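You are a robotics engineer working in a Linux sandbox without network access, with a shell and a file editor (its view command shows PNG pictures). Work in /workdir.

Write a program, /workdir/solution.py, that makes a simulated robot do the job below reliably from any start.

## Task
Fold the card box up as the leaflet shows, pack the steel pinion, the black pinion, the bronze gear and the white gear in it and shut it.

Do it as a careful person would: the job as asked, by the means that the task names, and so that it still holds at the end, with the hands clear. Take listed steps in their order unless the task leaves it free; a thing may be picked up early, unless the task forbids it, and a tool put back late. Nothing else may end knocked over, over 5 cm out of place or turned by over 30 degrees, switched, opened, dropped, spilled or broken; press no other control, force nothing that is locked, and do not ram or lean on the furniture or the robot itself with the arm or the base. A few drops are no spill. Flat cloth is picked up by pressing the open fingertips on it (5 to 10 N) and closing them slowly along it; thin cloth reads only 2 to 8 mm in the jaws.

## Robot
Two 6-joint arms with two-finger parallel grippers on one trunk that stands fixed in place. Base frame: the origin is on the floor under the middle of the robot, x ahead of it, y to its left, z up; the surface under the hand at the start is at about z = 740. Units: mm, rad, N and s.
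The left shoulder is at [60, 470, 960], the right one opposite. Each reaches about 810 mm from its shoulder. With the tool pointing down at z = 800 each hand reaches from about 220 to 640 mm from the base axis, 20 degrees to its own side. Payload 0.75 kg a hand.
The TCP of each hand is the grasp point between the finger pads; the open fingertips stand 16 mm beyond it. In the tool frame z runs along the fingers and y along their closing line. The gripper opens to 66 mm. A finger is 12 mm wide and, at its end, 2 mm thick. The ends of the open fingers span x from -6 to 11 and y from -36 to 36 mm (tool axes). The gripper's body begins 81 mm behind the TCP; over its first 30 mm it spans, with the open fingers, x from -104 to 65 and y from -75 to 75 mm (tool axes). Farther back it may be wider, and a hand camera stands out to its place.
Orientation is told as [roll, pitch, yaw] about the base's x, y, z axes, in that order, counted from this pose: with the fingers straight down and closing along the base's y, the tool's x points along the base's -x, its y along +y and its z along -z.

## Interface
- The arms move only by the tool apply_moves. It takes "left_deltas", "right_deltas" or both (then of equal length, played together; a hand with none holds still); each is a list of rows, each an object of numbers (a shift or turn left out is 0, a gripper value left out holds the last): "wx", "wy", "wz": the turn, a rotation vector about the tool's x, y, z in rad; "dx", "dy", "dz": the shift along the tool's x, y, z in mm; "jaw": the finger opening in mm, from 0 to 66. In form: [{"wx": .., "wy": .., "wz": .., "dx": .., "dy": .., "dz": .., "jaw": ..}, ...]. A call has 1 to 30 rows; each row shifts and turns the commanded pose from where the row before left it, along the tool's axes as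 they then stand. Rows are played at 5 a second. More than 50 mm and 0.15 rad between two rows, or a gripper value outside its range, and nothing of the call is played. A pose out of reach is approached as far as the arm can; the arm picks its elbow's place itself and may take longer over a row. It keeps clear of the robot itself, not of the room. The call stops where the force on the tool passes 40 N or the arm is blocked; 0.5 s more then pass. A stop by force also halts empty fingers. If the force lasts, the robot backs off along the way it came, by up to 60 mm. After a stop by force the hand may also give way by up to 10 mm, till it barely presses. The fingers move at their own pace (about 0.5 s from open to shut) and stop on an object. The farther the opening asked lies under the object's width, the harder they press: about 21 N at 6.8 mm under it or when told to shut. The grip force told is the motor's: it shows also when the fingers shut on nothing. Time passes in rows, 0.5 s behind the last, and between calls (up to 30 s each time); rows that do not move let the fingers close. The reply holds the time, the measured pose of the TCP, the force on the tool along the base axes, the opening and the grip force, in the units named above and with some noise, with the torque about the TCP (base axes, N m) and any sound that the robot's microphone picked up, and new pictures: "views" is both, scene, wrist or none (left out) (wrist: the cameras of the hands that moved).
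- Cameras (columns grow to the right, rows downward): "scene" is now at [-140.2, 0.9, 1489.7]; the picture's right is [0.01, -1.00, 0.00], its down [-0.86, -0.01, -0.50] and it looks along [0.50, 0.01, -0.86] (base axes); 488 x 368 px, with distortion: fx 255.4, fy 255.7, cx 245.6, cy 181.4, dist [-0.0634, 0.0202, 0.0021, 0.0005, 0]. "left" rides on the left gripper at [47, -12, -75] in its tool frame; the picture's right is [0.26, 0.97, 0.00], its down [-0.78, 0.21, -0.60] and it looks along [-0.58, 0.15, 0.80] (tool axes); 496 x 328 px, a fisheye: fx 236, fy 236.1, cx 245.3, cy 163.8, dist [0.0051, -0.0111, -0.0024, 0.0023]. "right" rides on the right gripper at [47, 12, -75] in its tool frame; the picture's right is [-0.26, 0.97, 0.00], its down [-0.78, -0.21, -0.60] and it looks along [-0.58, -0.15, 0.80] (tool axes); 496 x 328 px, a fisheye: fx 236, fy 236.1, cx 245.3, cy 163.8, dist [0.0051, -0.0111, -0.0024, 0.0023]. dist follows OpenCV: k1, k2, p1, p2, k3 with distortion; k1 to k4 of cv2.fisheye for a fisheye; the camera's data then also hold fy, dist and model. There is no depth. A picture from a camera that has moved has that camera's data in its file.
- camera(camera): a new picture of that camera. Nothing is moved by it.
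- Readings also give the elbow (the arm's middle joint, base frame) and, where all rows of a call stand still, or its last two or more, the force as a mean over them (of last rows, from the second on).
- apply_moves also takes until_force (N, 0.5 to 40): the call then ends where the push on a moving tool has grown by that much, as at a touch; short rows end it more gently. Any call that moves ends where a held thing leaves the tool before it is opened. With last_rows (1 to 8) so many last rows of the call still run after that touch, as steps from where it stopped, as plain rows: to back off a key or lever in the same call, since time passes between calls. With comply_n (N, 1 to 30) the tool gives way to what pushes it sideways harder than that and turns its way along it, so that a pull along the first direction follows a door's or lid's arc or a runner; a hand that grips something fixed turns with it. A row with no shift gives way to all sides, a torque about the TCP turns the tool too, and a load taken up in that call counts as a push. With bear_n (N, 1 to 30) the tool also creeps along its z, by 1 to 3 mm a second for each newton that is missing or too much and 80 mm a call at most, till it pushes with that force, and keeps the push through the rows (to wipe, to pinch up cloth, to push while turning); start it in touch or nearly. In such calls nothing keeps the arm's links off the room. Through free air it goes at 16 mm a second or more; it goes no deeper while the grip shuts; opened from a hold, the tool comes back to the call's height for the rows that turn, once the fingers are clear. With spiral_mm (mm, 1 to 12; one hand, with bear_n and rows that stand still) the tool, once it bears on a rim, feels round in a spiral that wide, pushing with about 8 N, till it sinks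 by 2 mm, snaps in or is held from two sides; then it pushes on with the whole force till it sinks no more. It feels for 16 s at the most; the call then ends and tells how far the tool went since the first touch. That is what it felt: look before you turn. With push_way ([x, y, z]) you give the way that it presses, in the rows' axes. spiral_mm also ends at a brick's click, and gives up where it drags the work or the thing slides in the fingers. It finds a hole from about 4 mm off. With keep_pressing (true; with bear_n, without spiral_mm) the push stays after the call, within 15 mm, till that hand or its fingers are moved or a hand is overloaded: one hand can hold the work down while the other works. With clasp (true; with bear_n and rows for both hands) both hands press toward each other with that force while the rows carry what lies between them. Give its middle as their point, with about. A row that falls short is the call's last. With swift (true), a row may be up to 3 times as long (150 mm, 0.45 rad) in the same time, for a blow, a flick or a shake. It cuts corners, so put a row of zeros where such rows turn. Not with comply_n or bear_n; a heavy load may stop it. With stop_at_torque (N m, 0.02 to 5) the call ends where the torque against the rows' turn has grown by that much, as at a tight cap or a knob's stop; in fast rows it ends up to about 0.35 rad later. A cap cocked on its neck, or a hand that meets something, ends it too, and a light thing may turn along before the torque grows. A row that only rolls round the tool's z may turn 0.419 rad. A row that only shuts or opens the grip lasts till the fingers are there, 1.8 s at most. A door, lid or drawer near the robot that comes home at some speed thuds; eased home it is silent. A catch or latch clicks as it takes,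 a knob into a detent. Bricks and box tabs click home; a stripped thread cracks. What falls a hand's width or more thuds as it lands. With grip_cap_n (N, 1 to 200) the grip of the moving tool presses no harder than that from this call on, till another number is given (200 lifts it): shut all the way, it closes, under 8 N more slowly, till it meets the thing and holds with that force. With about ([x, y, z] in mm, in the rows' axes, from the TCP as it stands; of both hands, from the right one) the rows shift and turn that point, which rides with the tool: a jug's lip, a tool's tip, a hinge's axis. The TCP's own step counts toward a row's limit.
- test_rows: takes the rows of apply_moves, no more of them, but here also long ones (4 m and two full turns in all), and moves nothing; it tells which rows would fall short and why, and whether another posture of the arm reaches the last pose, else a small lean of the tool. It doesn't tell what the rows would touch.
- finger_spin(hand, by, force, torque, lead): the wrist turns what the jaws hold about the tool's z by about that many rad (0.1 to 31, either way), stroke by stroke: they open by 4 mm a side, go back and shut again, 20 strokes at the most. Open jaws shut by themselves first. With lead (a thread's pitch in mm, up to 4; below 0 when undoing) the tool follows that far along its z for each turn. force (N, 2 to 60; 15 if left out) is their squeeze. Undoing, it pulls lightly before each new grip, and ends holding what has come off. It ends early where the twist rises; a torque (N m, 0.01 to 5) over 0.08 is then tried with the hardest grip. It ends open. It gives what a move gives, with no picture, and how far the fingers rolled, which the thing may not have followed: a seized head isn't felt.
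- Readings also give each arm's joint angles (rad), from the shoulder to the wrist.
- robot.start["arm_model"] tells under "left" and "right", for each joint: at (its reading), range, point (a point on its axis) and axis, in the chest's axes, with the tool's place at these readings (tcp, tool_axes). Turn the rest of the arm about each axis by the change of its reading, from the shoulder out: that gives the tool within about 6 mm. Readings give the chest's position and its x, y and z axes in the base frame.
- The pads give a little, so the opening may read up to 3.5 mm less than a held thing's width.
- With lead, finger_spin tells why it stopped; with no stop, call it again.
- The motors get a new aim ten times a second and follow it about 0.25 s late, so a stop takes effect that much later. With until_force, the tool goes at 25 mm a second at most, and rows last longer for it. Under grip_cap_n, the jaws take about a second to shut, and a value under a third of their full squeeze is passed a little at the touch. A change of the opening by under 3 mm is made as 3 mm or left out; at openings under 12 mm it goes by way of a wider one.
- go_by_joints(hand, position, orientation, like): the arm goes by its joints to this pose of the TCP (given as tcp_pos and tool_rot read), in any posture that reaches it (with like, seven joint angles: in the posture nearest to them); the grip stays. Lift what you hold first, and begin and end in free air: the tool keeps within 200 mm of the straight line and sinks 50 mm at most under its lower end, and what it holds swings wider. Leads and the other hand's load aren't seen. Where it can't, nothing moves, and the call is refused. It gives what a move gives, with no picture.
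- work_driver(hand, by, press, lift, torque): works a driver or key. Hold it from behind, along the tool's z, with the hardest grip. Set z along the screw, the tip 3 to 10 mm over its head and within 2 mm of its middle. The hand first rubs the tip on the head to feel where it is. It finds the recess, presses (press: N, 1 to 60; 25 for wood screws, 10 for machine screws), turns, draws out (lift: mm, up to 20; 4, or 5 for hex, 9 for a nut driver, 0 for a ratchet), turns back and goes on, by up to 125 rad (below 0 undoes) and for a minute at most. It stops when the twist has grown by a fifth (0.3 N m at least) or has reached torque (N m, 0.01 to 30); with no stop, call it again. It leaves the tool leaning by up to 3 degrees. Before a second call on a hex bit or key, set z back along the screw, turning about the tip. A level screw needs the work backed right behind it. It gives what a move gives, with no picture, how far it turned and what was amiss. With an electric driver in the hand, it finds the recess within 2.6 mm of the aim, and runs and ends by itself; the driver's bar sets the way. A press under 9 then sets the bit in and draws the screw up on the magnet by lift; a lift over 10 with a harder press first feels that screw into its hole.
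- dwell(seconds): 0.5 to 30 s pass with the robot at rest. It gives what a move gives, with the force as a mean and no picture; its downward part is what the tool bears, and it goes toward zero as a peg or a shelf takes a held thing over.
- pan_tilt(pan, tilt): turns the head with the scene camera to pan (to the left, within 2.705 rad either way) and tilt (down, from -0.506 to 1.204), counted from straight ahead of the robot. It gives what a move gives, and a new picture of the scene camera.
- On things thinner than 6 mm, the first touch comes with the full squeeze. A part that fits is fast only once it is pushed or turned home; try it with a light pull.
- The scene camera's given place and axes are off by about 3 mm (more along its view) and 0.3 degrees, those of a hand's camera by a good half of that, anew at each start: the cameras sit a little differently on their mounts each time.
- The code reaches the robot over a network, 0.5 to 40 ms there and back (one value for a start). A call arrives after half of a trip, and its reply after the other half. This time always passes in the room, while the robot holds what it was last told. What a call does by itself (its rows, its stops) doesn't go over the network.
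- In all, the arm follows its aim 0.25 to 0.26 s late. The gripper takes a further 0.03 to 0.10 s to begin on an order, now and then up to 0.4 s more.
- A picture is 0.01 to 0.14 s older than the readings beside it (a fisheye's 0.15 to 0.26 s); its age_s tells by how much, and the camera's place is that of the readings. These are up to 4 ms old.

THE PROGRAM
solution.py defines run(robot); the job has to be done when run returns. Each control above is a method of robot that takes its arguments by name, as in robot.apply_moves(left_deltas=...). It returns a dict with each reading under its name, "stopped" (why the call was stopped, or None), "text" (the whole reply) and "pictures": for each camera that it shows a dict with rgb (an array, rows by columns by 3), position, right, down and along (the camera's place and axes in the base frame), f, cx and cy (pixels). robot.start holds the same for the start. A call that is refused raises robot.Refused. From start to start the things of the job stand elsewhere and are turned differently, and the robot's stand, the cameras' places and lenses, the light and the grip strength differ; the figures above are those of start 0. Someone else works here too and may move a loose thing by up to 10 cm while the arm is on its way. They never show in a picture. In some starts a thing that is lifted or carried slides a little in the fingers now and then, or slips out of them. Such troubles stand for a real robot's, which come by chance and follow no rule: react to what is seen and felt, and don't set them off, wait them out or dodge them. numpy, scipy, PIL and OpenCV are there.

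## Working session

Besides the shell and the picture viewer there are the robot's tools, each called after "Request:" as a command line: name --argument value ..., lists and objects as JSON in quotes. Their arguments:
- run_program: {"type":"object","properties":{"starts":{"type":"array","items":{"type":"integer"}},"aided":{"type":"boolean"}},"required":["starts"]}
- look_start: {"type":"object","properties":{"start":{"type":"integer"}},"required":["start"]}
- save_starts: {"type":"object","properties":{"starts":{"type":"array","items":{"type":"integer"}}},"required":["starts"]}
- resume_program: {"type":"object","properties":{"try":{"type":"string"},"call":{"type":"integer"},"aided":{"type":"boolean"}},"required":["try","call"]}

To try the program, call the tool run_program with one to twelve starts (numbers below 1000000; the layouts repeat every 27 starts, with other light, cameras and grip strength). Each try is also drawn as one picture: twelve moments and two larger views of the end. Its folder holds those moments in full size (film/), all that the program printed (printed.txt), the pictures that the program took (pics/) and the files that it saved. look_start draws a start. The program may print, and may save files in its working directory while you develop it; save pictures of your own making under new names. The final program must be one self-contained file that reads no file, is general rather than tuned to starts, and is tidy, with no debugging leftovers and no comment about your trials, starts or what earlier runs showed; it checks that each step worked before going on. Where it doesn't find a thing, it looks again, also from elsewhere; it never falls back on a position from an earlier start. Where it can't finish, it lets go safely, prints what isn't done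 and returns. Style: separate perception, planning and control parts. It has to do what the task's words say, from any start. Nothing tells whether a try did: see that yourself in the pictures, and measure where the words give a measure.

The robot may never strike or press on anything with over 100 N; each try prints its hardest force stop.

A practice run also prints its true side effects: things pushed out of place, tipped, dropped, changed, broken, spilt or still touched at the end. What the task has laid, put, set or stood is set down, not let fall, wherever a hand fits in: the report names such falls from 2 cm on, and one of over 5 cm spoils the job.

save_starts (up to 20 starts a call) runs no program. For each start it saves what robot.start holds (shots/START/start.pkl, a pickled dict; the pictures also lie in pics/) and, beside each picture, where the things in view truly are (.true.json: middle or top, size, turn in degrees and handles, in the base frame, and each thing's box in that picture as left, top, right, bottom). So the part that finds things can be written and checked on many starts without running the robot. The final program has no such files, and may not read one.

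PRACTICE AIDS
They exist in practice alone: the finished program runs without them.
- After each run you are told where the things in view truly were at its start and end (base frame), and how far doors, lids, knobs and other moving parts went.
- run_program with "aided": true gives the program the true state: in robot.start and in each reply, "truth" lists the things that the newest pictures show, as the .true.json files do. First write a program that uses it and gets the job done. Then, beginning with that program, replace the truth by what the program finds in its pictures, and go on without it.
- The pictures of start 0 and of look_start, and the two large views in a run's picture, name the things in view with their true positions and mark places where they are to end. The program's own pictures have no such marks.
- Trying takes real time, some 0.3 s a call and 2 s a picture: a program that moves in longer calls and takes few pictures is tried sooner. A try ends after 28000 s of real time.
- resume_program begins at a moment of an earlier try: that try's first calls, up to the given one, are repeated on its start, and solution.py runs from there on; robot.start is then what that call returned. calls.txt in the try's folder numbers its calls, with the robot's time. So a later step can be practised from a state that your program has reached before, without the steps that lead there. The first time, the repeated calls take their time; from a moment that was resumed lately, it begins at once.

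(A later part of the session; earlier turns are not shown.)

```bash
cd /workdir && cat src/a_geometry.py
```

```text
"""Fold a die-cut mailer box, pack four gears in it and shut it.

Parts: geometry (arm, camera and box models), perception, control, plan.
Units are mm and rad; crease angles and tool leans are given in degrees.
"""
from itertools import product

import cv2
import numpy as np
from scipy.ndimage import map_coordinates
from scipy.spatial import cKDTree
from scipy.spatial.transform import Rotation

# ----------------------------------------------------------------------------
# Geometry
# ----------------------------------------------------------------------------
HANDS = ("left", "right")
CAMERAS = ("scene", *HANDS)
TABLE = 740.0
CARD = 2.9
TIP, TIP_X = 16.0, 4.5
EX, EY, EZ = np.eye(3)
TOOL_DOWN = np.diag([-1.0, 1.0, -1.0])
FLANGE = np.array([[0.0, 0, 1], [0, 1, 0], [-1, 0, 0]])


def vec(*values):
    return np.array(values, float)


def unit(v):
    v = np.asarray(v, float)
    return v / np.linalg.norm(v, axis=-1, keepdims=True)


def turn(rotvec):
    return cv2.Rodrigues(np.asarray(rotvec, float))[0]


def rotvec_of(matrix):
    return Rotation.from_matrix(matrix).as_rotvec()


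def frame(rotation=np.eye(3), position=(0, 0, 0)):
    pose = np.eye(4)
    pose[:3, :3], pose[:3, 3] = rotation, position
    return pose


def apply(pose, points):
    return np.asarray(points, float) @ pose[:3, :3].T + pose[:3, 3]


def table_frame(x, y, yaw):
    return frame(turn(EZ * yaw), (x, y, TABLE))


def blend(a, b, share):
    swing = rotvec_of(a[:3, :3].T @ b[:3, :3])
    return frame(a[:3, :3] @ turn(swing * share), a[:3, 3] + share * (b[:3, 3] - a[:3, 3]))


def distance(a, b):
    """Shift and turn between two poses."""
    return (np.linalg.norm(a[:3, 3] - b[:3, 3]),
            np.linalg.norm(rotvec_of(a[:3, :3].T @ b[:3, :3])))


def side_of(hand):
    return 1.0 if hand == "left" else -1.0


def shoulder(hand):
    return vec(60, 470 * side_of(hand), 960)


def forward(hand, q, flaws=np.zeros(15)):
    """Tool pose for the six joint angles. An arm's flaws are the errors of its joint zeros (6),
    its shoulder's place (3) and tilt (2) and its links' lengths and sideways set (4)."""
    sign = -side_of(hand)
    q = q + flaws[:6]
    upper, fore, wrist, aside = flaws[11:]
    r = turn((*flaws[9:11], 0)) @ turn(EZ * sign * q[0]) @ turn(EY * q[1])
    p = shoulder(hand) + flaws[6:9] + r @ vec(59.5, aside, 300 + upper)
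    r = r @ turn(EY * (q[2] - np.pi / 2))
    p = p + (300 + fore) * r[:, 0]
    r = r @ turn(EX * sign * q[3]) @ turn(EY * q[4]) @ turn(EX * sign * q[5])
    return frame(r @ FLANGE, p + (200 + wrist) * r[:, 0])


def jacobian(hand, q, points):
    """How points of the tool (tool axes) move with each joint, in mm per rad."""
    here = apply(forward(hand, q), points)
    return np.array([apply(forward(hand, q + 1e-4 * e), points) - here for e in np.eye(6)]) / 1e-4


def inverse(hand, pose):
    """Joint angles (elbow up) for a tool pose; the arm is stretched if it is too far."""
    sign = -side_of(hand)
    wrist = pose[:3, 3] - 200 * pose[:3, 2] - shoulder(hand)
    azimuth, out = np.arctan2(wrist[1], wrist[0]), np.hypot(wrist[0], wrist[1])
    upper, span = np.hypot(59.5, 300), np.linalg.norm(wrist)
    bend = np.arccos(min(1.0, (upper ** 2 + span ** 2 - 300 ** 2) / (2 * upper * span)))
    rise = np.arctan2(wrist[2], out) + bend
    fore = np.arctan2(wrist[2] - upper * np.sin(rise), out - upper * np.cos(rise))
    q1 = np.arctan2(300, 59.5) - rise
    m = (turn(EZ * azimuth) @ turn(-EY * fore)).T @ pose[:3, :3] @ FLANGE.T
    return vec(sign * azimuth, q1, np.pi / 2 - fore - q1, sign * np.arctan2(m[1, 0], -m[2, 0]),
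               np.arccos(np.clip(m[0, 0], -1, 1)), sign * np.arctan2(m[0, 1], m[0, 2]))


def read_pose(reply, hand):
    rotation = Rotation.from_euler("xyz", reply[hand + "_tool_rot"]).as_matrix()
    return frame(rotation @ TOOL_DOWN, reply[hand + "_tcp_pos"])


def attitude(heading, lean_x=0.0, lean_y=0.0):
    """Tool axes: fingers down, the hand camera looking toward `heading` (0 is +x), then
    leant so that the fingers point toward +x by lean_x and toward +y by lean_y (degrees)."""
    lean = np.radians(vec(lean_y, -lean_x, 0))
    return turn(lean) @ turn(EZ * np.radians(heading)) @ TOOL_DOWN


def tip_pose(point, rotation, across=0.0):
    """Tool pose that puts the middle between the fingertips, or a place `across` it along
    the closing line, at a point."""
    return frame(rotation, np.asarray(point, float) - rotation @ vec(TIP_X, across, TIP))


class Camera:
    """A picture with its lens model and its pose in the base frame."""

    def __init__(self, data):
        u, _, vt = np.linalg.svd(np.array([data["right"], data["down"], data["along"]], float).T)
        self.pose = frame(u @ vt, data["position"])
        self.focal = vec(data["f"], data.get("fy", data["f"]))
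        self.centre = vec(data["cx"], data["cy"])
        self.dist = np.asarray(data.get("dist", np.zeros(5)), float)
        self.fisheye = data.get("model") == "fisheye"
        self.rgb = data["rgb"]

    def _distort(self, ab):
        k, r2 = self.dist, (ab ** 2).sum(-1, keepdims=True)
        a, b = ab[..., :1], ab[..., 1:]
        skew = np.concatenate([2 * k[2] * a * b + k[3] * (r2 + 2 * a * a),
                               k[2] * (r2 + 2 * b * b) + 2 * k[3] * a * b], -1)
        return ab * (1 + r2 * (k[0] + r2 * (k[1] + r2 * k[4]))) + skew

    def _stretch(self, angle):
        k, a2 = self.dist, angle ** 2
        return 1 + a2 * (k[0] + a2 * (k[1] + a2 * (k[2] + a2 * k[3])))

    def project(self, points, pose=None):
        pose = self.pose if pose is None else pose
        local = (np.asarray(points, float) - pose[:3, 3]) @ pose[:3, :3]
        if self.fisheye:
            out = np.maximum(np.linalg.norm(local[..., :2], axis=-1, keepdims=True), 1e-9)
            angle = np.arctan2(out, local[..., 2:])
            flat = local[..., :2] / out * angle * self._stretch(np.minimum(angle, 1.5))
        else:
            flat = self._distort(np.clip(local[..., :2] / np.maximum(local[..., 2:], 1), -2, 2))
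        return flat * self.focal + self.centre


def mirrored(half):
    return half + [(-x, y) for x, y in reversed(half)]


def blank_panels():
    """name: (parent, point on the crease, crease axis, outline) in the flat blank.

    The box frame lies on the table under the middle of the floor panel, with y toward the lid.
    """
    panels = {
        "floor": (None, None, None, mirrored([(81.5, 81.5), (81.5, -81.5)])),
        "front": ("floor", (0, -81.5), -EX, mirrored([(82.5, -81.5), (82.5, -134.7)])),
        "rim": ("front", (0, -134.7), -EX, mirrored([(78.7, -134.7), (78.7, -141.4)])),
        "inner": ("rim", (0, -141.4), -EX, mirrored(
            [(78.5, -141.4), (76.3, -193), (61, -193), (60, -196), (29, -196), (28, -193)])),
        "back": ("floor", (0, 81.5), EX, mirrored([(81.5, 134.6), (81.5, 81.5)])),
        "lid": ("back", (0, 134.6), EX, mirrored([(78, 287.4), (78, 134.6)])),
        "flap": ("lid", (0, 287.4), EX, mirrored([(60.6, 331.5), (72.6, 287.4)])),
    }
    wing = [(77, 279.4), (122, 263.6), (122, 190), (117, 179), (111.7, 169), (105.5, 159.3),
            (99.5, 152), (92.6, 146), (85.7, 141.7), (77, 139.5)]
    ear = [(84.5, 78.2), (84.5, 138.2), (122.2, 138.2), (132.7, 119), (132.7, 78.2)]
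    for name, s in (("far", 1), ("near", -1)):
        side = [(81.5 * s, 78.2), (134.7 * s, 78.2), (134.7 * s, -78.2), (81.5 * s, -78.2)]
        panels[name + " side"] = ("floor", (81.5 * s, 0), -s * EY, side)
        panels[name + " wing"] = ("lid", (77 * s, 0), -s * EY, [(s * x, y) for x, y in wing])
        for end, e in (("back", 1), ("front", -1)):
            panels[f"{name} {end} ear"] = (name + " side", (0, 78.2 * e), e * EX,
                                           [(s * x, e * y) for x, y in ear])
    return panels


PANELS = blank_panels()


class Box:
    """Where the box lies and how far each crease is folded."""

    def __init__(self, place, angles=None):
        self.place = np.array(place, float)
        self.angles = {name: 0.0 for name in PANELS if name != "floor"}
        self.angles.update(angles or {})

    @property
    def pose(self):
        return table_frame(*self.place)

    def folded(self, angles):
        return Box(self.place, {**self.angles, **angles})

    def panel_frames(self):
        """For each panel, the map from the flat blank to the box frame."""
        frames = {"floor": np.eye(4)}
        for name, (parent, point, axis, _) in PANELS.items():
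            if parent:
                pivot, r = vec(*point, CARD / 2), turn(axis * np.radians(self.angles[name]))
                frames[name] = frames[parent] @ frame(r, pivot - r @ pivot)
        return frames
```

```bash
cd /workdir && cat src/b_perception.py
```

```text
# ----------------------------------------------------------------------------
# Perception: the card's outline against the blue mat
# ----------------------------------------------------------------------------
MAT_HUE = -0.43  # log(red / blue) of the mat once grey is neutral; the card has the opposite
# How far the head camera's mount and an arm's build (see forward) usually are from nominal.
MOUNT = vec(2, 2, 3, 0.004, 0.004, 0.004)
FLAWS = vec(0.03, 0.015, 0.015, 0.06, 0.03, 0.06, 4, 4, 3, 0.007, 0.007, 1.5, 1.5, 1.2, 1.5)


def border_samples(step=5.0):
    """Points round both faces of each panel of the flat blank: (face number, point, outward normal)."""
    faces, points, normals = [], [], []
    for face, ((*_, outline), height) in enumerate(product(PANELS.values(), (0, CARD))):
        corners = np.c_[np.array(outline, float), np.full(len(outline), height)]
        ends = np.roll(corners, -1, 0)
        winding = np.sign(np.cross(corners, ends)[:, 2].sum())
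        for a, b in zip(corners, ends):
            count = int(np.ceil(np.linalg.norm(b - a) / step))
            for share in np.arange(count) / count:
                faces.append(face)
                points.append(a + share * (b - a))
                normals.append(np.cross(unit(b - a), EZ) * winding * (share > 0))
    return np.array(faces), np.array(points), np.array(normals)


FACE, BORDER, OUTWARD = border_samples()
ROUGH = ~OUTWARD.any(1) | (np.arange(len(FACE)) % 10 == 0)  # the corners and a few points between


def placed(box, chosen=ROUGH):
    """Chosen points of the border in the base frame, and the axes of their panels."""
    frames = (box.pose @ np.array(list(box.panel_frames().values())))[FACE[chosen] // 2]
    return np.einsum("nij,nj->ni", frames[:, :3, :3], BORDER[chosen]) + frames[:, :3, 3], frames[:, :3, :3]


def paint(shape, pixels, chosen=ROUGH):
    """Mask of the panels whose borders lie at these pixels."""
    mask = np.zeros(shape, np.uint8)
    for corners in np.split(np.round(pixels * 8).astype(np.int32), np.flatnonzero(np.diff(FACE[chosen])) + 1):
        cv2.fillPoly(mask, [corners], 1, shift=3)
    return mask


def sample(image, pixels):
    return map_coordinates(image, [pixels[..., 1], pixels[..., 0]], order=1, cval=0)


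def red_gain(rgb):
    """The factor on red that takes out a camera's colour cast, judged by the mat."""
    colour = cv2.GaussianBlur(rgb, (0, 0), 2).reshape(-1, 3).astype(float)
    colour = colour[colour.sum(1) > 210]
    hue = np.log((colour[:, 0] + 1) / (colour[:, 2] + 1))
    return np.exp(MAT_HUE - np.median(hue[hue < np.percentile(hue, 3) + 0.2]))


class View(Camera):
    """A picture with its hue (mat -1, grey 0, card +1) and the warmth that shows their edges.

    `given` is the camera's nominal pose; for a hand's camera it is relative to the tool, and
    `q` holds that arm's joint readings.
    """

    def __init__(self, data, gain, name, q=None):
        super().__init__(data)
        self.name, self.q = name, q
        self.given = self.pose if q is None else np.linalg.inv(forward(name, q)) @ self.pose
        self.colour = cv2.GaussianBlur(self.rgb.astype(np.float32), (0, 0), 0.6) * np.float32([gain, 1, 1])
        red, blue = self.colour[..., 0], self.colour[..., 2]
        self.hue = np.log((red + 6) / (blue + 6)) / -MAT_HUE
        self.warmth = red - blue
        self.kind = np.sign(self.hue) * (np.abs(self.hue) > 0.5)

    def pose_for(self, mounts, flaws):
        carrier = forward(self.name, self.q, flaws[self.name]) if self.name in HANDS else np.eye(4)
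        return carrier @ self.given @ mounts[self.name]

    def table_grid(self, low, high, cell, height=0):
        """A grid of (x, y) over the table, and where the picture shows it."""
        grid = np.dstack(np.mgrid[low[0]:high[0]:cell, low[1]:high[1]:cell])
        return grid, self.project(np.dstack([grid, np.full(grid.shape[:2], TABLE + height)]))

    def silhouette(self, box):
        return paint(self.hue.shape, self.project(placed(box)[0]))

    def mismatch(self, box):
        """The area (mm2) that shows mat where the box should be, less that which shows card there."""
        pixel = np.linalg.norm(self.pose[:3, 3] - box.pose[:3, 3]) / self.focal[0]
        return -cv2.sumElems(self.kind * self.silhouette(box))[0] * pixel ** 2

    def single_out(self, box):
        """Disregard things of the card's colour that do not join the box, such as the leaflet's drawings."""
        patches = cv2.connectedComponents(np.uint8(self.kind > 0))[1]
        self.kind[(patches > 0) & ~np.isin(patches, patches[self.silhouette(box) > 0])] = 0

    def outline(self, box, pose):
        """The border points that lie on the box's expected outline, their pixels and its normals."""
        points, axes = placed(box, ...)
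        outward = np.einsum("nij,nj->ni", axes, OUTWARD)
        away = outward + axes[:, :, 2] * np.sign(BORDER[:, 2:] - CARD / 2)
        pixels = self.project(points, pose)
        along = self.project(points + np.cross(outward, axes[:, :, 2]), pose) - pixels
        normal = np.c_[-along[:, 1], along[:, 0]] / (np.linalg.norm(along, axis=1)[:, None] + 1e-9)
        normal *= np.sign(((self.project(points + away, pose) - pixels) * normal).sum(1))[:, None]
        fine = paint(tuple(5 * n for n in self.hue.shape), 5 * pixels, ...)

        def covered(offset):
            return map_coordinates(fine, 5 * (pixels + offset * normal).T[::-1], order=0) > 0

        keep = OUTWARD.any(1) & covered(-2.5) & ~np.any([covered(d) for d in (0.35, 1, 2.5, 5)], 0)
        return np.flatnonzero(keep), pixels[keep], normal[keep]

    def edges(self, box, pose, reach):
        """Look across the box's expected outline, so many pixels each way, for the true one."""
        keep, pixels, normal = self.outline(box, pose)
        span = np.arange(-reach - 3, reach + 3.1, 0.5)
        lines = pixels[:, None] + span[:, None] * normal[:, None]
        hue, warmth = sample(self.hue, lines), sample(self.warmth, lines)
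        drop = np.where((hue[:, :-12] > 0.5) & (hue[:, 12:] < -0.5), warmth[:, 4:-8] - warmth[:, 8:-4], 0)
        best = (drop * (1 - 0.5 * np.abs(span[6:-6]) / reach)).argmax(1)
        rows = np.arange(len(keep))
        found = drop[rows, best] > 10
        window = warmth[rows[:, None], best[:, None] + np.arange(13)][found]
        share = np.clip((window - window[:, -1:]) / (window[:, :1] - window[:, -1:]), -0.2, 1.2)
        offset = span[best[found]] + share.sum(1) / 2 - 0.25
        return Edges(self, keep[found], pixels[found] + offset[:, None] * normal[found], normal[found])


class Edges:
    """Points of the border, and the lines in a picture on which they were found."""

    def __init__(self, view, chosen, pixels, normals):
        self.view, self.chosen, self.pixels, self.normals = view, chosen, pixels, normals

    def misses(self, box, pose):
        seen = self.view.project(placed(box, self.chosen)[0], pose)
        return ((seen - self.pixels) * self.normals).sum(1)


def adjust(views, model, spread, reaches):
    """Fit model(values) = [(box, camera pose) for each view] to the outline in the views.

    `spread` tells how large the values may be. Gives the values and, for each view, how many
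    edge points agree with them.
    """
    scaled = np.zeros(len(spread))
    for reach in reaches:
        found = [view.edges(*state, reach) for view, state in zip(views, model(scaled * spread))]

        def misses(x):
            return [edges.misses(*state) for edges, state in zip(found, model(x * spread))]

        error = np.concatenate(misses(scaled))
        slope = np.array([np.concatenate(misses(scaled + 1e-3 * e)) - error
                          for e in np.eye(len(spread))]).T / 1e-3
        step = np.zeros(len(spread))
        for _ in range(6):
            weight = 1 / (1 + ((error + slope @ step) / max(0.6, reach / 6)) ** 2)
            normal = slope.T @ (slope * weight[:, None]) + np.eye(len(spread))
            step = -np.linalg.solve(normal, slope.T @ (weight * error) + scaled)
        scaled = scaled + step
    agree = [int((np.abs(error) < 1).sum()) for error in misses(scaled)]
    return scaled * spread, agree


def search_box(view, box, turns):
    """The place at which a box of this shape, turned by one of `turns`, best covers the card."""
    cell, corner = 4.0, vec(-250, -850)
    grid, pixels = view.table_grid(corner, (950, 850), cell)
    ground = sample(view.kind, pixels)
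    ground[grid[..., 0] < 50] = 0
    eye, half, best = view.pose[:3, 3], 95, (-np.inf, None)
    for yaw in box.place[2] + np.radians(turns):
        points = placed(Box((*box.place[:2], yaw), box.angles))[0]
        shadow = eye + (points - eye) * (TABLE - eye[2]) / (points[:, 2:] - eye[2])
        inside = paint((2 * half + 1,) * 2, (shadow[:, 1::-1] - box.place[1::-1]) / cell + half)
        pattern = 2.0 * inside - cv2.dilate(inside, np.ones((9, 9)))
        scores = cv2.matchTemplate(ground, pattern.astype(np.float32), cv2.TM_CCORR)
        cells = np.unravel_index(scores.argmax(), scores.shape)
        if scores.max() > best[0]:
            best = scores.max(), (*((np.array(cells) + half) * cell + corner), yaw)
    return Box(best[1], box.angles)


def search_creases(views, box, ranges):
    """Try creases through their ranges, alone and with the next panel keeping its direction."""
    def cost(trial):
        change = sum(abs(trial.angles[name] - first[name]) for name in ranges)
        return sum(view.mismatch(trial) for view in views) + 3 * change

    first = box.angles
    pairs = [(name, None) for name in ranges] + [(PANELS[name][0], name) for name in ranges]
    for name, child in 2 * [pair for pair in pairs if pair[0] in ranges]:
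        trials = [box]
        for angle in np.arange(*ranges[name], 4):
            angles = {name: angle}
            if child:
                angles[child] = np.clip(box.angles[child] + box.angles[name] - angle, *ranges[child])
            trials.append(box.folded(angles))
        box = min(trials, key=cost)
    return box


def fit_box(views, box, unsure=()):
    """Fit a box that is about right to the views; also gives how many edge points agree."""
    def changed(values):
        bends = {name: box.angles[name] + bend for name, bend in zip(names, values[3:])}
        return Box(box.place + values[:3], box.angles).folded(bends)

    names = [name for name, angle in box.angles.items() if abs(angle) > 3 or name in unsure]
    spread = np.r_[10, 10, 0.05, [6 if name in unsure else 2 for name in names]]
    values, agree = adjust(views, lambda x: [(changed(x), view.pose) for view in views], spread, (8, 5, 3, 2))
    return changed(values), agree[0]


def find_box(views, before, hoped):
    """The box after work on some creases: they got to the hoped-for angles, sprang back or stayed."""
    def candidate(angles, bonus):
        box = search_box(views[0], before.folded(angles), range(-24, 25, 3))
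        box = search_box(views[0], search_creases(views[:1], box, ranges), (-1.5, 0, 1.5))
        box = search_creases(views, Box(fit_box(views[:1], box, hoped)[0].place, box.angles), ranges)
        return sum(view.mismatch(box) for view in views) - bonus, box

    ranges = {name: (min(before.angles[name] - 4, angle - 20, angle / 2), max(before.angles[name] + 4, angle + 20))
              for name, angle in hoped.items()}
    found = [candidate(hoped, 600)]
    if hoped:
        found += [candidate({name: 0.55 * angle for name, angle in hoped.items()}, 250), candidate({}, 0)]
    return fit_box(views, min(found, key=lambda result: result[0])[1], hoped)


def is_there(view, box):
    """Whether a picture, in which the arms may hide much, shows hardly any mat where the box should be."""
    kinds = view.kind[cv2.erode(view.silhouette(box), np.ones((5, 5))) > 0]
    return (kinds < 0).sum() < 40 + 0.04 * (kinds > 0).sum()


def nudge(values):
    """A small shift (mm) and turn (rad) as a pose."""
    return frame(turn(values[3:]), values[:3])


def calibrate(views, box):
    """Camera mounts and arm flaws that make all pictures of the flat blank agree.

    Gives the box, {camera: mount error}, {hand: flaws} and each view's agreeing edge points.
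    """
    def unpack(values):
        shift, mounts, flaws = np.split(values, (3, 21))
        return (Box(box.place + shift), dict(zip(CAMERAS, map(nudge, mounts.reshape(3, 6)))),
                dict(zip(HANDS, flaws.reshape(2, -1))))

    def model(values):
        blank, mounts, flaws = unpack(values)
        return [(blank, view.pose_for(mounts, flaws)) for view in views]

    spread = np.r_[10, 10, 0.03, MOUNT, 0.55 * MOUNT, 0.55 * MOUNT, FLAWS, FLAWS]
    values, agree = adjust(views, model, spread, (40, 40, 25, 15, 8, 4, 3))
    return (*unpack(values), agree)


def find_gears(view, box):
    """Middles of round things of a gear's size that lie on the mat or the card, best first."""
    cell = 2.0
    grid, pixels = view.table_grid((100, -600), (780, 600), cell, 7)
    card = view.silhouette(box)
    off_mat = (0.7 - view.warmth / np.median(view.warmth[view.hue < -0.7])) / 0.35
    off_card = (np.abs(view.hue - 1.35) - 0.7) / 0.25
    border = cv2.morphologyEx(card, cv2.MORPH_GRADIENT, np.ones((3, 3)))
    known = sample(np.float32(border == 0), pixels)
    foreign = sample(np.clip(np.where(card, off_card, off_mat), 0, 1), pixels) * known
    radius = np.hypot(*np.mgrid[-22:23, -22:23]) * cell

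    def share(zone):
        kernel = np.float32(zone / zone.sum())
        return cv2.filter2D(foreign, -1, kernel) / np.maximum(cv2.filter2D(known, -1, kernel), 0.7)

    score = share(radius < 18) - 2.5 * share((radius > 32) & (radius < 41))
    score[(np.abs(grid - (440, 0)) > (280, 520)).any(-1)] = 0
    gears = []
    while score.max() > 0.45:
        middle = grid[np.unravel_index(score.argmax(), score.shape)]
        score[np.linalg.norm(grid - middle, axis=-1) < 33] = 0
        for _ in range(3):
            weight = foreign * (np.linalg.norm(grid - middle, axis=-1) < 29)
            middle = np.tensordot(weight, grid) / weight.sum()
        gears.append(middle)
    return gears


def bare_spots(view, room):
    """Places on the table that have so many mm of bare mat all round."""
    cell = 4.0
    grid, pixels = view.table_grid((200, -640), (760, 640), cell)
    bare = np.uint8(sample(view.hue, pixels) < -0.6)
    return grid[cv2.distanceTransform(np.pad(bare, 1), cv2.DIST_L2, 5)[1:-1, 1:-1] * cell > room]
```

```bash
cd /workdir && cat src/c_control.py
```

```text
# ----------------------------------------------------------------------------
# Control
# ----------------------------------------------------------------------------
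# How far a joint's aim must lead it: against friction (rad), and against the arm's weight
# (rad for each m of the hand's lever).
FRICTION = vec(2.6, 19.0, 7.6, 2.0, 3.3, 2.8) / 1000
SAG = vec(0, 45, 14, 75, 25, 0) / 1000
STIFFNESS = vec(160, 300, 400, 85, 100, 80)  # N m per rad
HOLDING = 18.0  # a hand that stands and presses down this hard must not lose force to friction
OPEN = 66.0
FREE = np.zeros(3)


class Failure(Exception):
    """A try at a step went wrong."""


class Hopeless(Exception):
    """There is no use in trying again."""


class Step:
    """A point of a path: true tool pose, finger opening and the force to press with."""

    def __init__(self, pose=None, jaw=None, push=None):
        self.pose, self.jaw, self.push = pose, jaw, push


class Arm:
    """One arm: its readings, its calibration and the pose that it is commanded to."""

    def __init__(self, hand, reply):
        self.hand = hand
        self.flaws = np.zeros(len(FLAWS))
        self.jaw = OPEN
        self.read(reply)
        self.halt()

    def read(self, reply):
        self.q = inverse(self.hand, read_pose(reply, self.hand))
        self.opening = reply[self.hand + "_opening"]
        self.force = np.array(reply[self.hand + "_ft_force"])

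    @property
    def pose(self):
        return forward(self.hand, self.q, self.flaws)

    @property
    def target(self):
        return forward(self.hand, self.goal, self.flaws)

    def joints_for(self, pose):
        ideal = pose
        for _ in range(3):
            q = inverse(self.hand, ideal) - self.flaws[:6]
            ideal = pose @ np.linalg.inv(forward(self.hand, q, self.flaws)) @ forward(self.hand, q + self.flaws[:6])
        if q[2] < 0.27 or q[1] > 1.2 or not 0.1 < q[4] < 2.17 or max(abs(q[3]), abs(q[5])) > 3.02:
            raise Failure(f"the {self.hand} arm cannot reach {np.round(pose[:3, 3])}")
        return q

    def aim_for(self, q, push):
        """The command that brings the joints to q against their friction and presses there."""
        before, way = self.goal + self.strain(self.push), np.linalg.norm(q - self.goal)
        self.bias *= np.exp(-way / 0.7)
        self.goal, self.push = q, push
        after = q + self.strain(push)
        if way < 1e-4 and push[2] < -HOLDING:
            before = q + self.strain(FREE)
        share = np.minimum(1, np.abs(after - before) / 0.003)
        self.lead += (np.sign(after - before) * FRICTION - self.lead) * share
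        return forward(self.hand, after + self.lead + self.bias)

    def strain(self, push):
        """How far the joints give under the arm's weight and a push."""
        tip, hand = jacobian(self.hand, self.goal, (TIP * EZ, -110 * EZ)).transpose(1, 0, 2) / 1000
        return tip @ push / STIFFNESS + SAG * hand[:, 2]

    def row_to(self, aim, jaw):
        step = np.linalg.inv(self.aim) @ aim
        self.aim, self.jaw = aim, jaw
        values = [*step[:3, 3], *rotvec_of(step[:3, :3]), jaw]
        return dict(zip(("dx", "dy", "dz", "wx", "wy", "wz", "jaw"), map(float, values)))

    def settle(self):
        """Go on from where the tool has come to rest."""
        self.goal = self.q.copy()

    def resync(self):
        """Go on from where the tool is, with the command as it stands."""
        self.settle()
        self.bias = inverse(self.hand, self.aim) - self.q - self.lead - self.strain(self.push)

    def halt(self):
        """At the start and after a stop the robot commands about what holds the arm where it is."""
        self.settle()
        self.push, self.lead, self.bias = np.zeros(3), np.zeros(6), np.zeros(6)
        self.aim = forward(self.hand, self.q + 0.8 * self.strain(FREE))
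        self.anchored = False


class Rig:
    """Moves both arms along paths of true tool poses and takes pictures."""

    def __init__(self, robot):
        self.robot = robot
        self.reply = robot.start
        self.arms = {hand: Arm(hand, robot.start) for hand in HANDS}
        self.mounts = {name: np.eye(4) for name in CAMERAS}
        self.gains = {}
        self.clicks = 0

    def take(self, reply):
        self.reply = reply
        self.clicks += reply["text"].partition("heard:")[2].partition("\n")[0].count("click")
        for arm in self.arms.values():
            arm.read(reply)

    def play(self, paths, speed=150.0, rest=0, together=False):
        """Run {hand: [pose or Step, ...]} and so many rows at rest; fails if the arms are stopped.

        With `together` the hands reach each of their steps at the same time.
        """
        legs = {hand: self._legs(hand, path, speed) for hand, path in paths.items()}
        if together:
            counts = np.max([[leg[2] for leg in way] for way in legs.values()], 0)
            legs = {hand: [(a, b, n) for (a, b, _), n in zip(way, counts)] for hand, way in legs.items()}
        tracks = {hand: self._track(hand, way) for hand, way in legs.items()}
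        count = max(map(len, tracks.values())) + rest
        for track in tracks.values():
            track += track[-1:] * (count - len(track))
        rows = {hand: [] for hand in paths}
        for k in range(count):
            moves = {}
            for hand, track in tracks.items():
                arm, (q, jaw, push) = self.arms[hand], track[k]
                moves[hand] = (arm.aim, arm.aim_for(q, push), jaw)
            parts = int(np.max([np.divide(distance(a, b), (48, 0.145))
                                for a, b, _ in moves.values()])) + 1
            for hand, (a, b, jaw) in moves.items():
                rows[hand] += [self.arms[hand].row_to(blend(a, b, (i + 1) / parts), jaw)
                               for i in range(parts)]
            if max(map(len, rows.values())) > 26 or k == count - 1:
                self._send(rows)
                rows = {hand: [] for hand in paths}

    def _legs(self, hand, path, speed):
        """A path as (from, to, number of rows), with what its steps leave out filled in."""
        arm = self.arms[hand]
        legs, last = [], Step(arm.target, arm.jaw, arm.push)
        for step in path:
            step = step if isinstance(step, Step) else Step(step)
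            step = Step(last.pose if step.pose is None else step.pose,
                        last.jaw if step.jaw is None else step.jaw,
                        last.push if step.push is None else np.asarray(step.push, float))
            shift, swing = distance(last.pose, step.pose)
            size = max(shift, swing * 280, 2 * np.linalg.norm(step.push - last.push))
            legs.append((last, step, max(1, int(np.ceil(size * 5 / speed - 0.01)))))
            last = step
        return legs

    def _track(self, hand, legs):
        """Rows of (joints, jaw, push) along straight lines."""
        return [(self.arms[hand].joints_for(blend(a.pose, b.pose, share)),
                 a.jaw + share * (b.jaw - a.jaw), a.push + share * (b.push - a.push))
                for a, b, count in legs for share in np.arange(1, count + 1) / count]

    def _send(self, rows):
        self.take(self.robot.apply_moves(**{hand + "_deltas": r for hand, r in rows.items()}))
        if self.reply["stopped"] or "out of reach" in self.reply["text"]:
            for hand in HANDS if self.reply["stopped"] else rows:
                self.arms[hand].halt()
            raise Failure(self.reply["stopped"] or "a pose was out of reach")

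    def go(self, paths, speed=250.0, within=None):
        """Move through free air, then correct until the fingertips are within so many mm."""
        self.play(paths, speed, rest=1 if within else 0)
        goals = {hand: self.arms[hand].target for hand in paths}
        for _ in range(4 if within else 0):
            off = {}
            for hand, goal in goals.items():
                arm = self.arms[hand]
                if np.linalg.norm(apply(arm.pose, EZ * TIP) - apply(goal, EZ * TIP)) > within:
                    arm.resync()
                    off[hand] = [goal]
            if not off:
                break
            self.play(off, speed, rest=1)

    def touch(self, paths, force=6.0):
        """End the paths just over a surface and settle the fingertips on it."""
        self.play({hand: path + [Step(push=-force * EZ)] for hand, path in paths.items()}, 60, rest=1)
        for hand in paths:
            self.arms[hand].settle()

    def wait(self, seconds, **pushes):
        """Keep still, with the commands in the middle of the joints' friction so that nothing creeps."""
        rows = {}
        for hand, arm in self.arms.items():
            arm.lead, arm.push = np.zeros(6), pushes.get(hand, arm.push)
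            rows[hand] = [arm.row_to(arm.aim_for(arm.goal, arm.push), arm.jaw)]
        self._send(rows)
        self.take(self.robot.dwell(seconds=seconds))

    def anchor(self, hand):
        """In free air, give the arm's command outright; rows only tell how it changes."""
        arm = self.arms[hand]
        if not arm.anchored:
            angles = Rotation.from_matrix(arm.aim[:3, :3] @ TOOL_DOWN.T).as_euler("xyz")
            self.take(self.robot.go_by_joints(hand=hand, position=arm.aim[:3, 3].tolist(),
                                              orientation=angles.tolist(),
                                              like=list(self.reply[hand + "_joint angles"])))
            arm.anchored = True

    def turn_head(self, pan, tilt):
        self.take(self.robot.pan_tilt(pan=pan, tilt=tilt))

    def calibrate(self, mounts, flaws):
        self.mounts = mounts
        for hand, arm in self.arms.items():
            arm.flaws = flaws[hand]

    def picture(self, name, path=None):
        """A view; a hand first goes along a path and comes to rest, as its pictures lag."""
        if path:
            self.play({name: path}, 300, rest=3)
        data = self.robot.camera(camera=name)["pictures"][name]
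        if name not in self.gains:
            self.gains[name] = red_gain(data["rgb"])
        view = View(data, self.gains[name], name, self.arms[name].q if name in HANDS else None)
        view.pose = view.pose_for(self.mounts, {hand: arm.flaws for hand, arm in self.arms.items()})
        return view
```

```bash
cd /workdir && cat src/d_plan.py
```

```text
# ----------------------------------------------------------------------------
# Planning: where the hands, the box and the gears go
# ----------------------------------------------------------------------------
SIDES = {"near": -1, "far": 1}
ENDS = {"front": -1, "back": 1}
# Places of the box at which both arms can work on a panel, clear of the robot's base plate.
WORK = {"near": (408, 45, 0), "far": (354, -80, 0), "front": (375, -45, 0), "back": (375, 45, 0),
        "lid": (360, 14, 0)}
# Per side wall: attitude of the prying hand (a low corner of its fingertip leads), holder's lean.
PRYING = {"near": (attitude(105, 8, 15), 33), "far": (attitude(78, -12, 21), 28)}
SWEPT = {"near": 152, "far": 148}  # how far the fingertip has to go for a side to stay upright
# Rolling the inner wall over: front wall's angle, bend beyond it, fingertip's distance from the
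# crease, lean, force and drag. Then drawing it in while its tabs scrape: y, lean, force and lift.
ROLL = ((70, 28, 20, 22, 3), (88, 32, 18, 24, 5), (90, 48, 17, 26, 8), (90, 62, 17, 26, 10),
        (88, 76, 17, 26, 11), (86, 90, 17, 24, 11), (85, 104, 19, 22, 10), (86, 118, 23, 20, 9, 2),
        (88, 132, 28, 16, 7, 3), (90, 142, 32, 16, 5, 3), (90, 144, 38, 16, 4, 2), (90, 144, 48, 10, 3, 2))
PULL = ((-54, 8, 5, 2), (-61, 6, 9, 3), (-65, 4, 14, 4), (-68, 2, 18, 4), (-70, 0, 22, 4),
        (-72, -2, 25, 3), (-72, -3.5, 25, 0), (-72, -4.5, 12, 0), (-68, -5, 0, 0))
SLOTS = {"left": vec((32, 33), (-32, 33), (-32, -24), (32, -24)),
         "right": vec((32, -24), (-32, -24), (-32, 33), (32, 33))}
GEAR_COUNT = 4
DISC = 11.0  # how thick a gear is beside its hub
REACH = 580.0  # from the shoulder to the wrist
PACK_LEAN = 12
LOW = 26.0  # gears are carried this high, just clear of the others


def at(box, point, rotation, finger=None, jaw=None, push=None):
    """A step with the fingertips' middle, or the tip on the side `finger`, at a point of the
    box frame."""
    across = 0.0 if finger is None else np.sign(rotation[:, 1] @ finger) * jaw / 2
    force = None if push is None else box.pose[:3, :3] @ np.asarray(push, float)
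    return Step(box.pose @ tip_pose(point, rotation, across), jaw, force)


def on(box, angles, panel, point):
    """Where a point of the flat blank is in the box frame with the creases at these angles."""
    return apply(box.folded(angles).panel_frames()[panel], point)


def axes(closing, fingers):
    return np.array([np.cross(closing, fingers), closing, fingers]).T


def between(a, b, degrees):
    return a * np.cos(np.radians(degrees)) + b * np.sin(np.radians(degrees))


def swung(out, degrees):
    """Direction of a panel that lay along `out` and is raised, and the way that it moves."""
    return between(out, EZ, degrees), between(EZ, -out, degrees)


def leaning(hand, lean, lean_x=0.0):
    """Fingers closing along x and pointing away from the hand's own side, its bulk outward."""
    s = side_of(hand)
    return attitude(90 * s, lean_x, -lean * s)


def stretch(hand, pose):
    return np.linalg.norm(apply(pose, -200 * EZ) - shoulder(hand))


def home(hand):
    """Out of the head camera's sight of the work."""
    return tip_pose((300, 520 * side_of(hand), TABLE + 170), attitude(0))


def drawn_in(hand, pose, reach):
    """The pose, moved toward the shoulder as far as the arm's reach demands."""
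    pose = pose.copy()
    while stretch(hand, pose) > reach:
        pose[:2, 3] += 5 * unit((shoulder(hand) - pose[:3, 3])[:2] * (0.3, 1))
    return pose


def way_home(hand, pose, box):
    """Up and out along the fingers, then over all the card that stands on the hand's side."""
    card = placed(box, ...)[0]
    tip = apply(pose, TIP * EZ)
    top = max([TABLE + 75, *card[(card[:, 1] - tip[1]) * side_of(hand) > -30, 2]])
    out = frame(position=np.clip(top + 30 - tip[2], 0, 90) * unit(EZ - pose[:3, 2])) @ pose
    over, end = out.copy(), home(hand)
    over[2, 3] = max(out[2, 3], top + 45)
    end[2, 3] = max(end[2, 3], over[2, 3])
    return [drawn_in(hand, out, REACH + 12), drawn_in(hand, over, REACH + 12), Step(end, OPEN), home(hand)]


def viewpoint(hand, target, rotation, far):
    """A pose within reach from which the hand's camera looks at a target from so far away."""
    s = side_of(hand)
    camera, sight = vec(47, -12 * s, -75), unit((-0.58, 0.15 * s, 0.8))
    return drawn_in(hand, frame(rotation, target - rotation @ (camera + far * sight)), REACH - 20)


def survey_poses(hand, box):
    """Views of the blank with the wrist turned every way, which show up the arm's flaws."""
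    s = side_of(hand)
    middle = np.maximum(apply(box.pose, (0, 60, 0)), (340, -np.inf, 0))
    views = ((0, -20, 0, 280, 20), (0, -20, 30, 240, 80), (90, 5, -15, 260, 20), (130, 10, -5, 260, -20),
             (90, -15, 15, 300, 80), (0, 10, 10, 290, 20), (-45, -10, 15, 240, 20), (-90, 0, 26, 230, 20),
             (-70, -15, 5, 270, -10), (0, -10, 40, 250, 20))
    return [viewpoint(hand, middle + s * aside * EY, attitude(-s * heading, lean_x, -s * lean_y), far)
            for heading, lean_x, lean_y, far, aside in views]


def drag_pose(box, hand, spot, height):
    return tip_pose(apply(box.pose, (*spot, height)), leaning(hand, 15, -10))


def drag_spots(start, end):
    """A spot on the flat card for each hand that it can reach all the way."""
    def merit(hand, spot):
        poses = [drag_pose(box, hand, spot, 0) for box in (start, end)]
        room = min(min(pose[0, 3] - 245, REACH - stretch(hand, pose)) for pose in poses)
        return min(room, 15) - 0.05 * abs(spot[0]) + 0.02 * abs(spot[1])

    walled = max(start.angles["near side"], start.angles["far side"]) > 20
    rows = {"left": (150, 175, 200), "right": (-135,) if walled else (-30, -60, -110)}
    return {hand: max(((x, y) for x in range(-60, 61, 15) for y in rows[hand]),
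                      key=lambda spot: merit(hand, spot)) for hand in HANDS}


def swept_area(box):
    """All that the card covers on its way to and between the work places."""
    places = [box.place + share * (WORK["near"] - box.place) for share in np.linspace(0, 1, 8)]
    for a, b in (("near", "far"), ("far", "front"), ("front", "back"), ("back", "lid")):
        places += list(np.linspace(WORK[a], WORK[b], 5))
    return cKDTree(np.vstack([apply(Box(place).pose, BORDER)[:, :2] for place in places]))


def gear_attitude(hand, point, lean):
    """Fingers leaning away from the shoulder, toward a point."""
    way = unit(point - shoulder(hand)[:2])
    return attitude(np.degrees(np.arctan2(way[1], way[0])), *(lean * way))


def lean_of(rotation):
    return np.degrees(np.arccos(-rotation[2, 2]))


def gear_pose(point, height, rotation):
    """The fingertips' lowest edge so high over a point of the table."""
    lowest = min(1, lean_of(rotation) / 20) * TIP_X * rotation[:, 0]
    return tip_pose(vec(*point, TABLE + height) - lowest, rotation)


def reaches(hand, point, rotation):
    """Whether a hand gets to a gear, and above it, with neither elbow nor wrist straight."""
    poses = [gear_pose(point, height, rotation) for height in (DISC, 85)]
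    limit = REACH - 10 + max(0, lean_of(rotation) - 30)
    return all(stretch(hand, pose) < limit and inverse(hand, pose)[4] > 0.2 for pose in poses)


def picking_attitude(hand, gear):
    """The least lean at which a hand reaches a gear."""
    for lean in range(PACK_LEAN, 51, 2):
        if reaches(hand, gear, gear_attitude(hand, gear, lean)):
            return gear_attitude(hand, gear, lean)
    raise Failure("a gear is out of reach")


def gear_hand(point):
    return "left" if point[1] > 0 else "right"


def parking_spot(hand, gear, rotation, spots, area):
    """Of the bare spots, one near the hand's far corner that the card never comes to."""
    s = side_of(hand)
    spots = spots[(spots[:, 0] < 565) & (spots[:, 1] * s > 300) & (spots[:, 1] * s < 500)]
    spots = spots[area.query(spots)[0] > 52]
    for spot in sorted(spots, key=lambda spot: np.linalg.norm(spot - (560, 490 * s))):
        if all(reaches(hand, point, rotation) for point in np.linspace(spot, gear, 7)[:-1]):
            return spot
    raise Failure("no room to set a gear aside")


def free_slot(slots, taken):
    """The first slot that has room for a gear, or else the roomiest."""
    return max(slots, key=lambda slot: min([50, *(np.linalg.norm(slot - other) for other in taken)]))


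def packing_way(box, hand, gear, slot):
    """(point, height) from a gear to its slot: low over the table, round the lid, over a wall."""
    lane = [(185, 250), (178, 110), (135, 35)] if hand == "left" else [(slot[0], -128)]
    *lane, spot = (apply(box.pose, (*point, 0))[:2] for point in (*lane, slot))
    return [(point, LOW) for point in (gear, *lane)] + [(lane[-1], 68), (spot, 68)]


def ear_grip(box, side, end, angle, jaw, high=30, force=0.0):
    """The fingers across an ear from above, with the ear folded to this angle."""
    out, away = SIDES[side] * EX, ENDS[end] * EY
    up, inward = swung(out, np.interp(angle, (0, 45), (box.angles[f"{side} side"], 90)))
    fingers = between(-up, between(away, inward, max(angle, 10)), 8 if side == "near" else 5)
    closing = SIDES[side] * np.cross(between(away, inward, max(angle, 10)), up)
    point = 81.5 * out + 78.2 * away + 1.5 * EZ + high * up + 45 * between(away, inward, angle)
    return at(box, point, axes(closing, fingers), jaw=jaw, push=force * between(away, inward, angle + 90))


def rolled(box, front, bend):
    """The inner wall's frame when it is bent by `bend` from the front wall."""
    rim = min(90, 0.58 * bend)
    return box.folded({"front": front, "rim": rim, "inner": bend - rim}).panel_frames()["inner"]


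def roll_finger(box, front, bend, radius, lean, force, drag=0.0, back=0.0):
    """The leading fingertip on the inner wall, so far from its crease."""
    wall = rolled(box, front, bend)
    return at(box, apply(wall, (0, -141.4 - radius, -back)), attitude(0, -5, lean), EY, OPEN,
              force * wall[:3, 2] - drag * wall[:3, 1])


def over_rim(box, bend):
    """One finger keeps the front wall upright while the other rests on the inner wall."""
    return astride(box, apply(rolled(box, 90, bend), (0, -163.4, 0)), vec(0, -84, 30))


def lid_carry(box, back, lid):
    """The lower finger under the flap, with the back wall and the lid at these angles."""
    rotation = attitude(0, -10, -np.interp(back + lid, (55, 110), (35, 25)))
    inward = rotation[:, 2] if back + lid < 60 else -swung(EY, back + lid)[0]
    edge = on(box, {"back": back, "lid": lid}, "flap", (0, 330, 0))
    return at(box, edge + 32 * inward, rotation, EY, np.interp(back, (40, 70), (OPEN, 28)))


def wing_grip(box, side, angle, jaw, along=115):
    """The fingers across a wing from the flap's end. They fold it to this angle and keep the
    lid steep enough for the wrist."""
    steeper = np.interp(angle, (30, 120), (0, max(0, 48 - box.angles["back"] - box.angles["lid"])))
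    lid = box.folded({"back": box.angles["back"] + steeper}).panel_frames()["lid"]
    wing, normal = (lid[:3, :3] @ way for way in swung(SIDES[side] * EX, angle))
    lean = np.interp(angle, (60, 135), (8, 33 if side == "near" else 22))
    point = apply(lid, (77 * SIDES[side], 134.6 + along, CARD / 2)) + 33 * wing
    return at(box, point, axes(-normal, -between(lid[:3, 1], wing, lean)), jaw=jaw)


def flap_grip(box, angle, jaw, out=24):
    """The fingers across the flap, which they fold to this angle while they draw the lid back."""
    give = np.interp(angle, (40, 110), (0, 1))
    angles = {"flap": angle, "back": box.angles["back"] - 9 * give, "lid": box.angles["lid"] - 7 * give}
    flap = box.folded(angles).panel_frames()["flap"]
    fingers = -between(flap[:3, 1], -flap[:3, 0], np.interp(angle, (20, 110), (0, 25)))
    return at(box, apply(flap, (0, 287.4 + out, CARD / 2)), axes(-flap[:3, 2], fingers), jaw=jaw)


def behind_lid(box, back, lid, up, gap=0.0):
    """The upper finger on the lid's outer face, so far up from its hinge."""
    point = on(box, {"back": back, "lid": lid}, "lid", (0, 134.6 + up, -gap))
    return at(box, point, attitude(0, -5, -60), -EY, 56, FREE)


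def behind_wall(box, back, gap=0.0):
    """The shut fingers on the back wall's outer face, or so far behind it and higher."""
    point = on(box, {"back": back}, "back", (0, 121.5, 0)) + gap * vec(0, 1, 0.5)
    return at(box, point, attitude(0, -5, -48), -EY, 0, FREE)


def astride(box, inner, outer, push=FREE):
    """One fingertip at each of two points in the box's middle plane, `inner` nearer its middle."""
    line = inner - outer
    lean = np.degrees(np.arctan(line[2] / line[1]))
    return at(box, inner, attitude(0, -5, lean), line, min(OPEN, np.linalg.norm(line)), push)


def over_hinge(box, lid):
    """One finger keeps the back wall upright while the other bends the lid down."""
    angles = {"back": 90, "lid": lid}
    return astride(box, on(box, angles, "lid", (0, 179.6, 0)), on(box, angles, "back", (0, 121.5, 0)), -8 * EY)


def over_flap(box, lid, flap, gap=0.0, push=FREE):
    """One finger holds the lid down while the other bends the flap in."""
    angles = {"back": 90, "lid": lid, "flap": flap}
    return astride(box, on(box, angles, "lid", (0, 250.6, -gap)), on(box, angles, "flap", (0, 315.4, -gap)), push)


def on_lid(box, lid, lean, jaw):
    point = on(box, {"back": 90, "lid": lid}, "lid", (0, 250.6, 0))
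    return at(box, point, attitude(0, -5, lean), EY, jaw, FREE)
```

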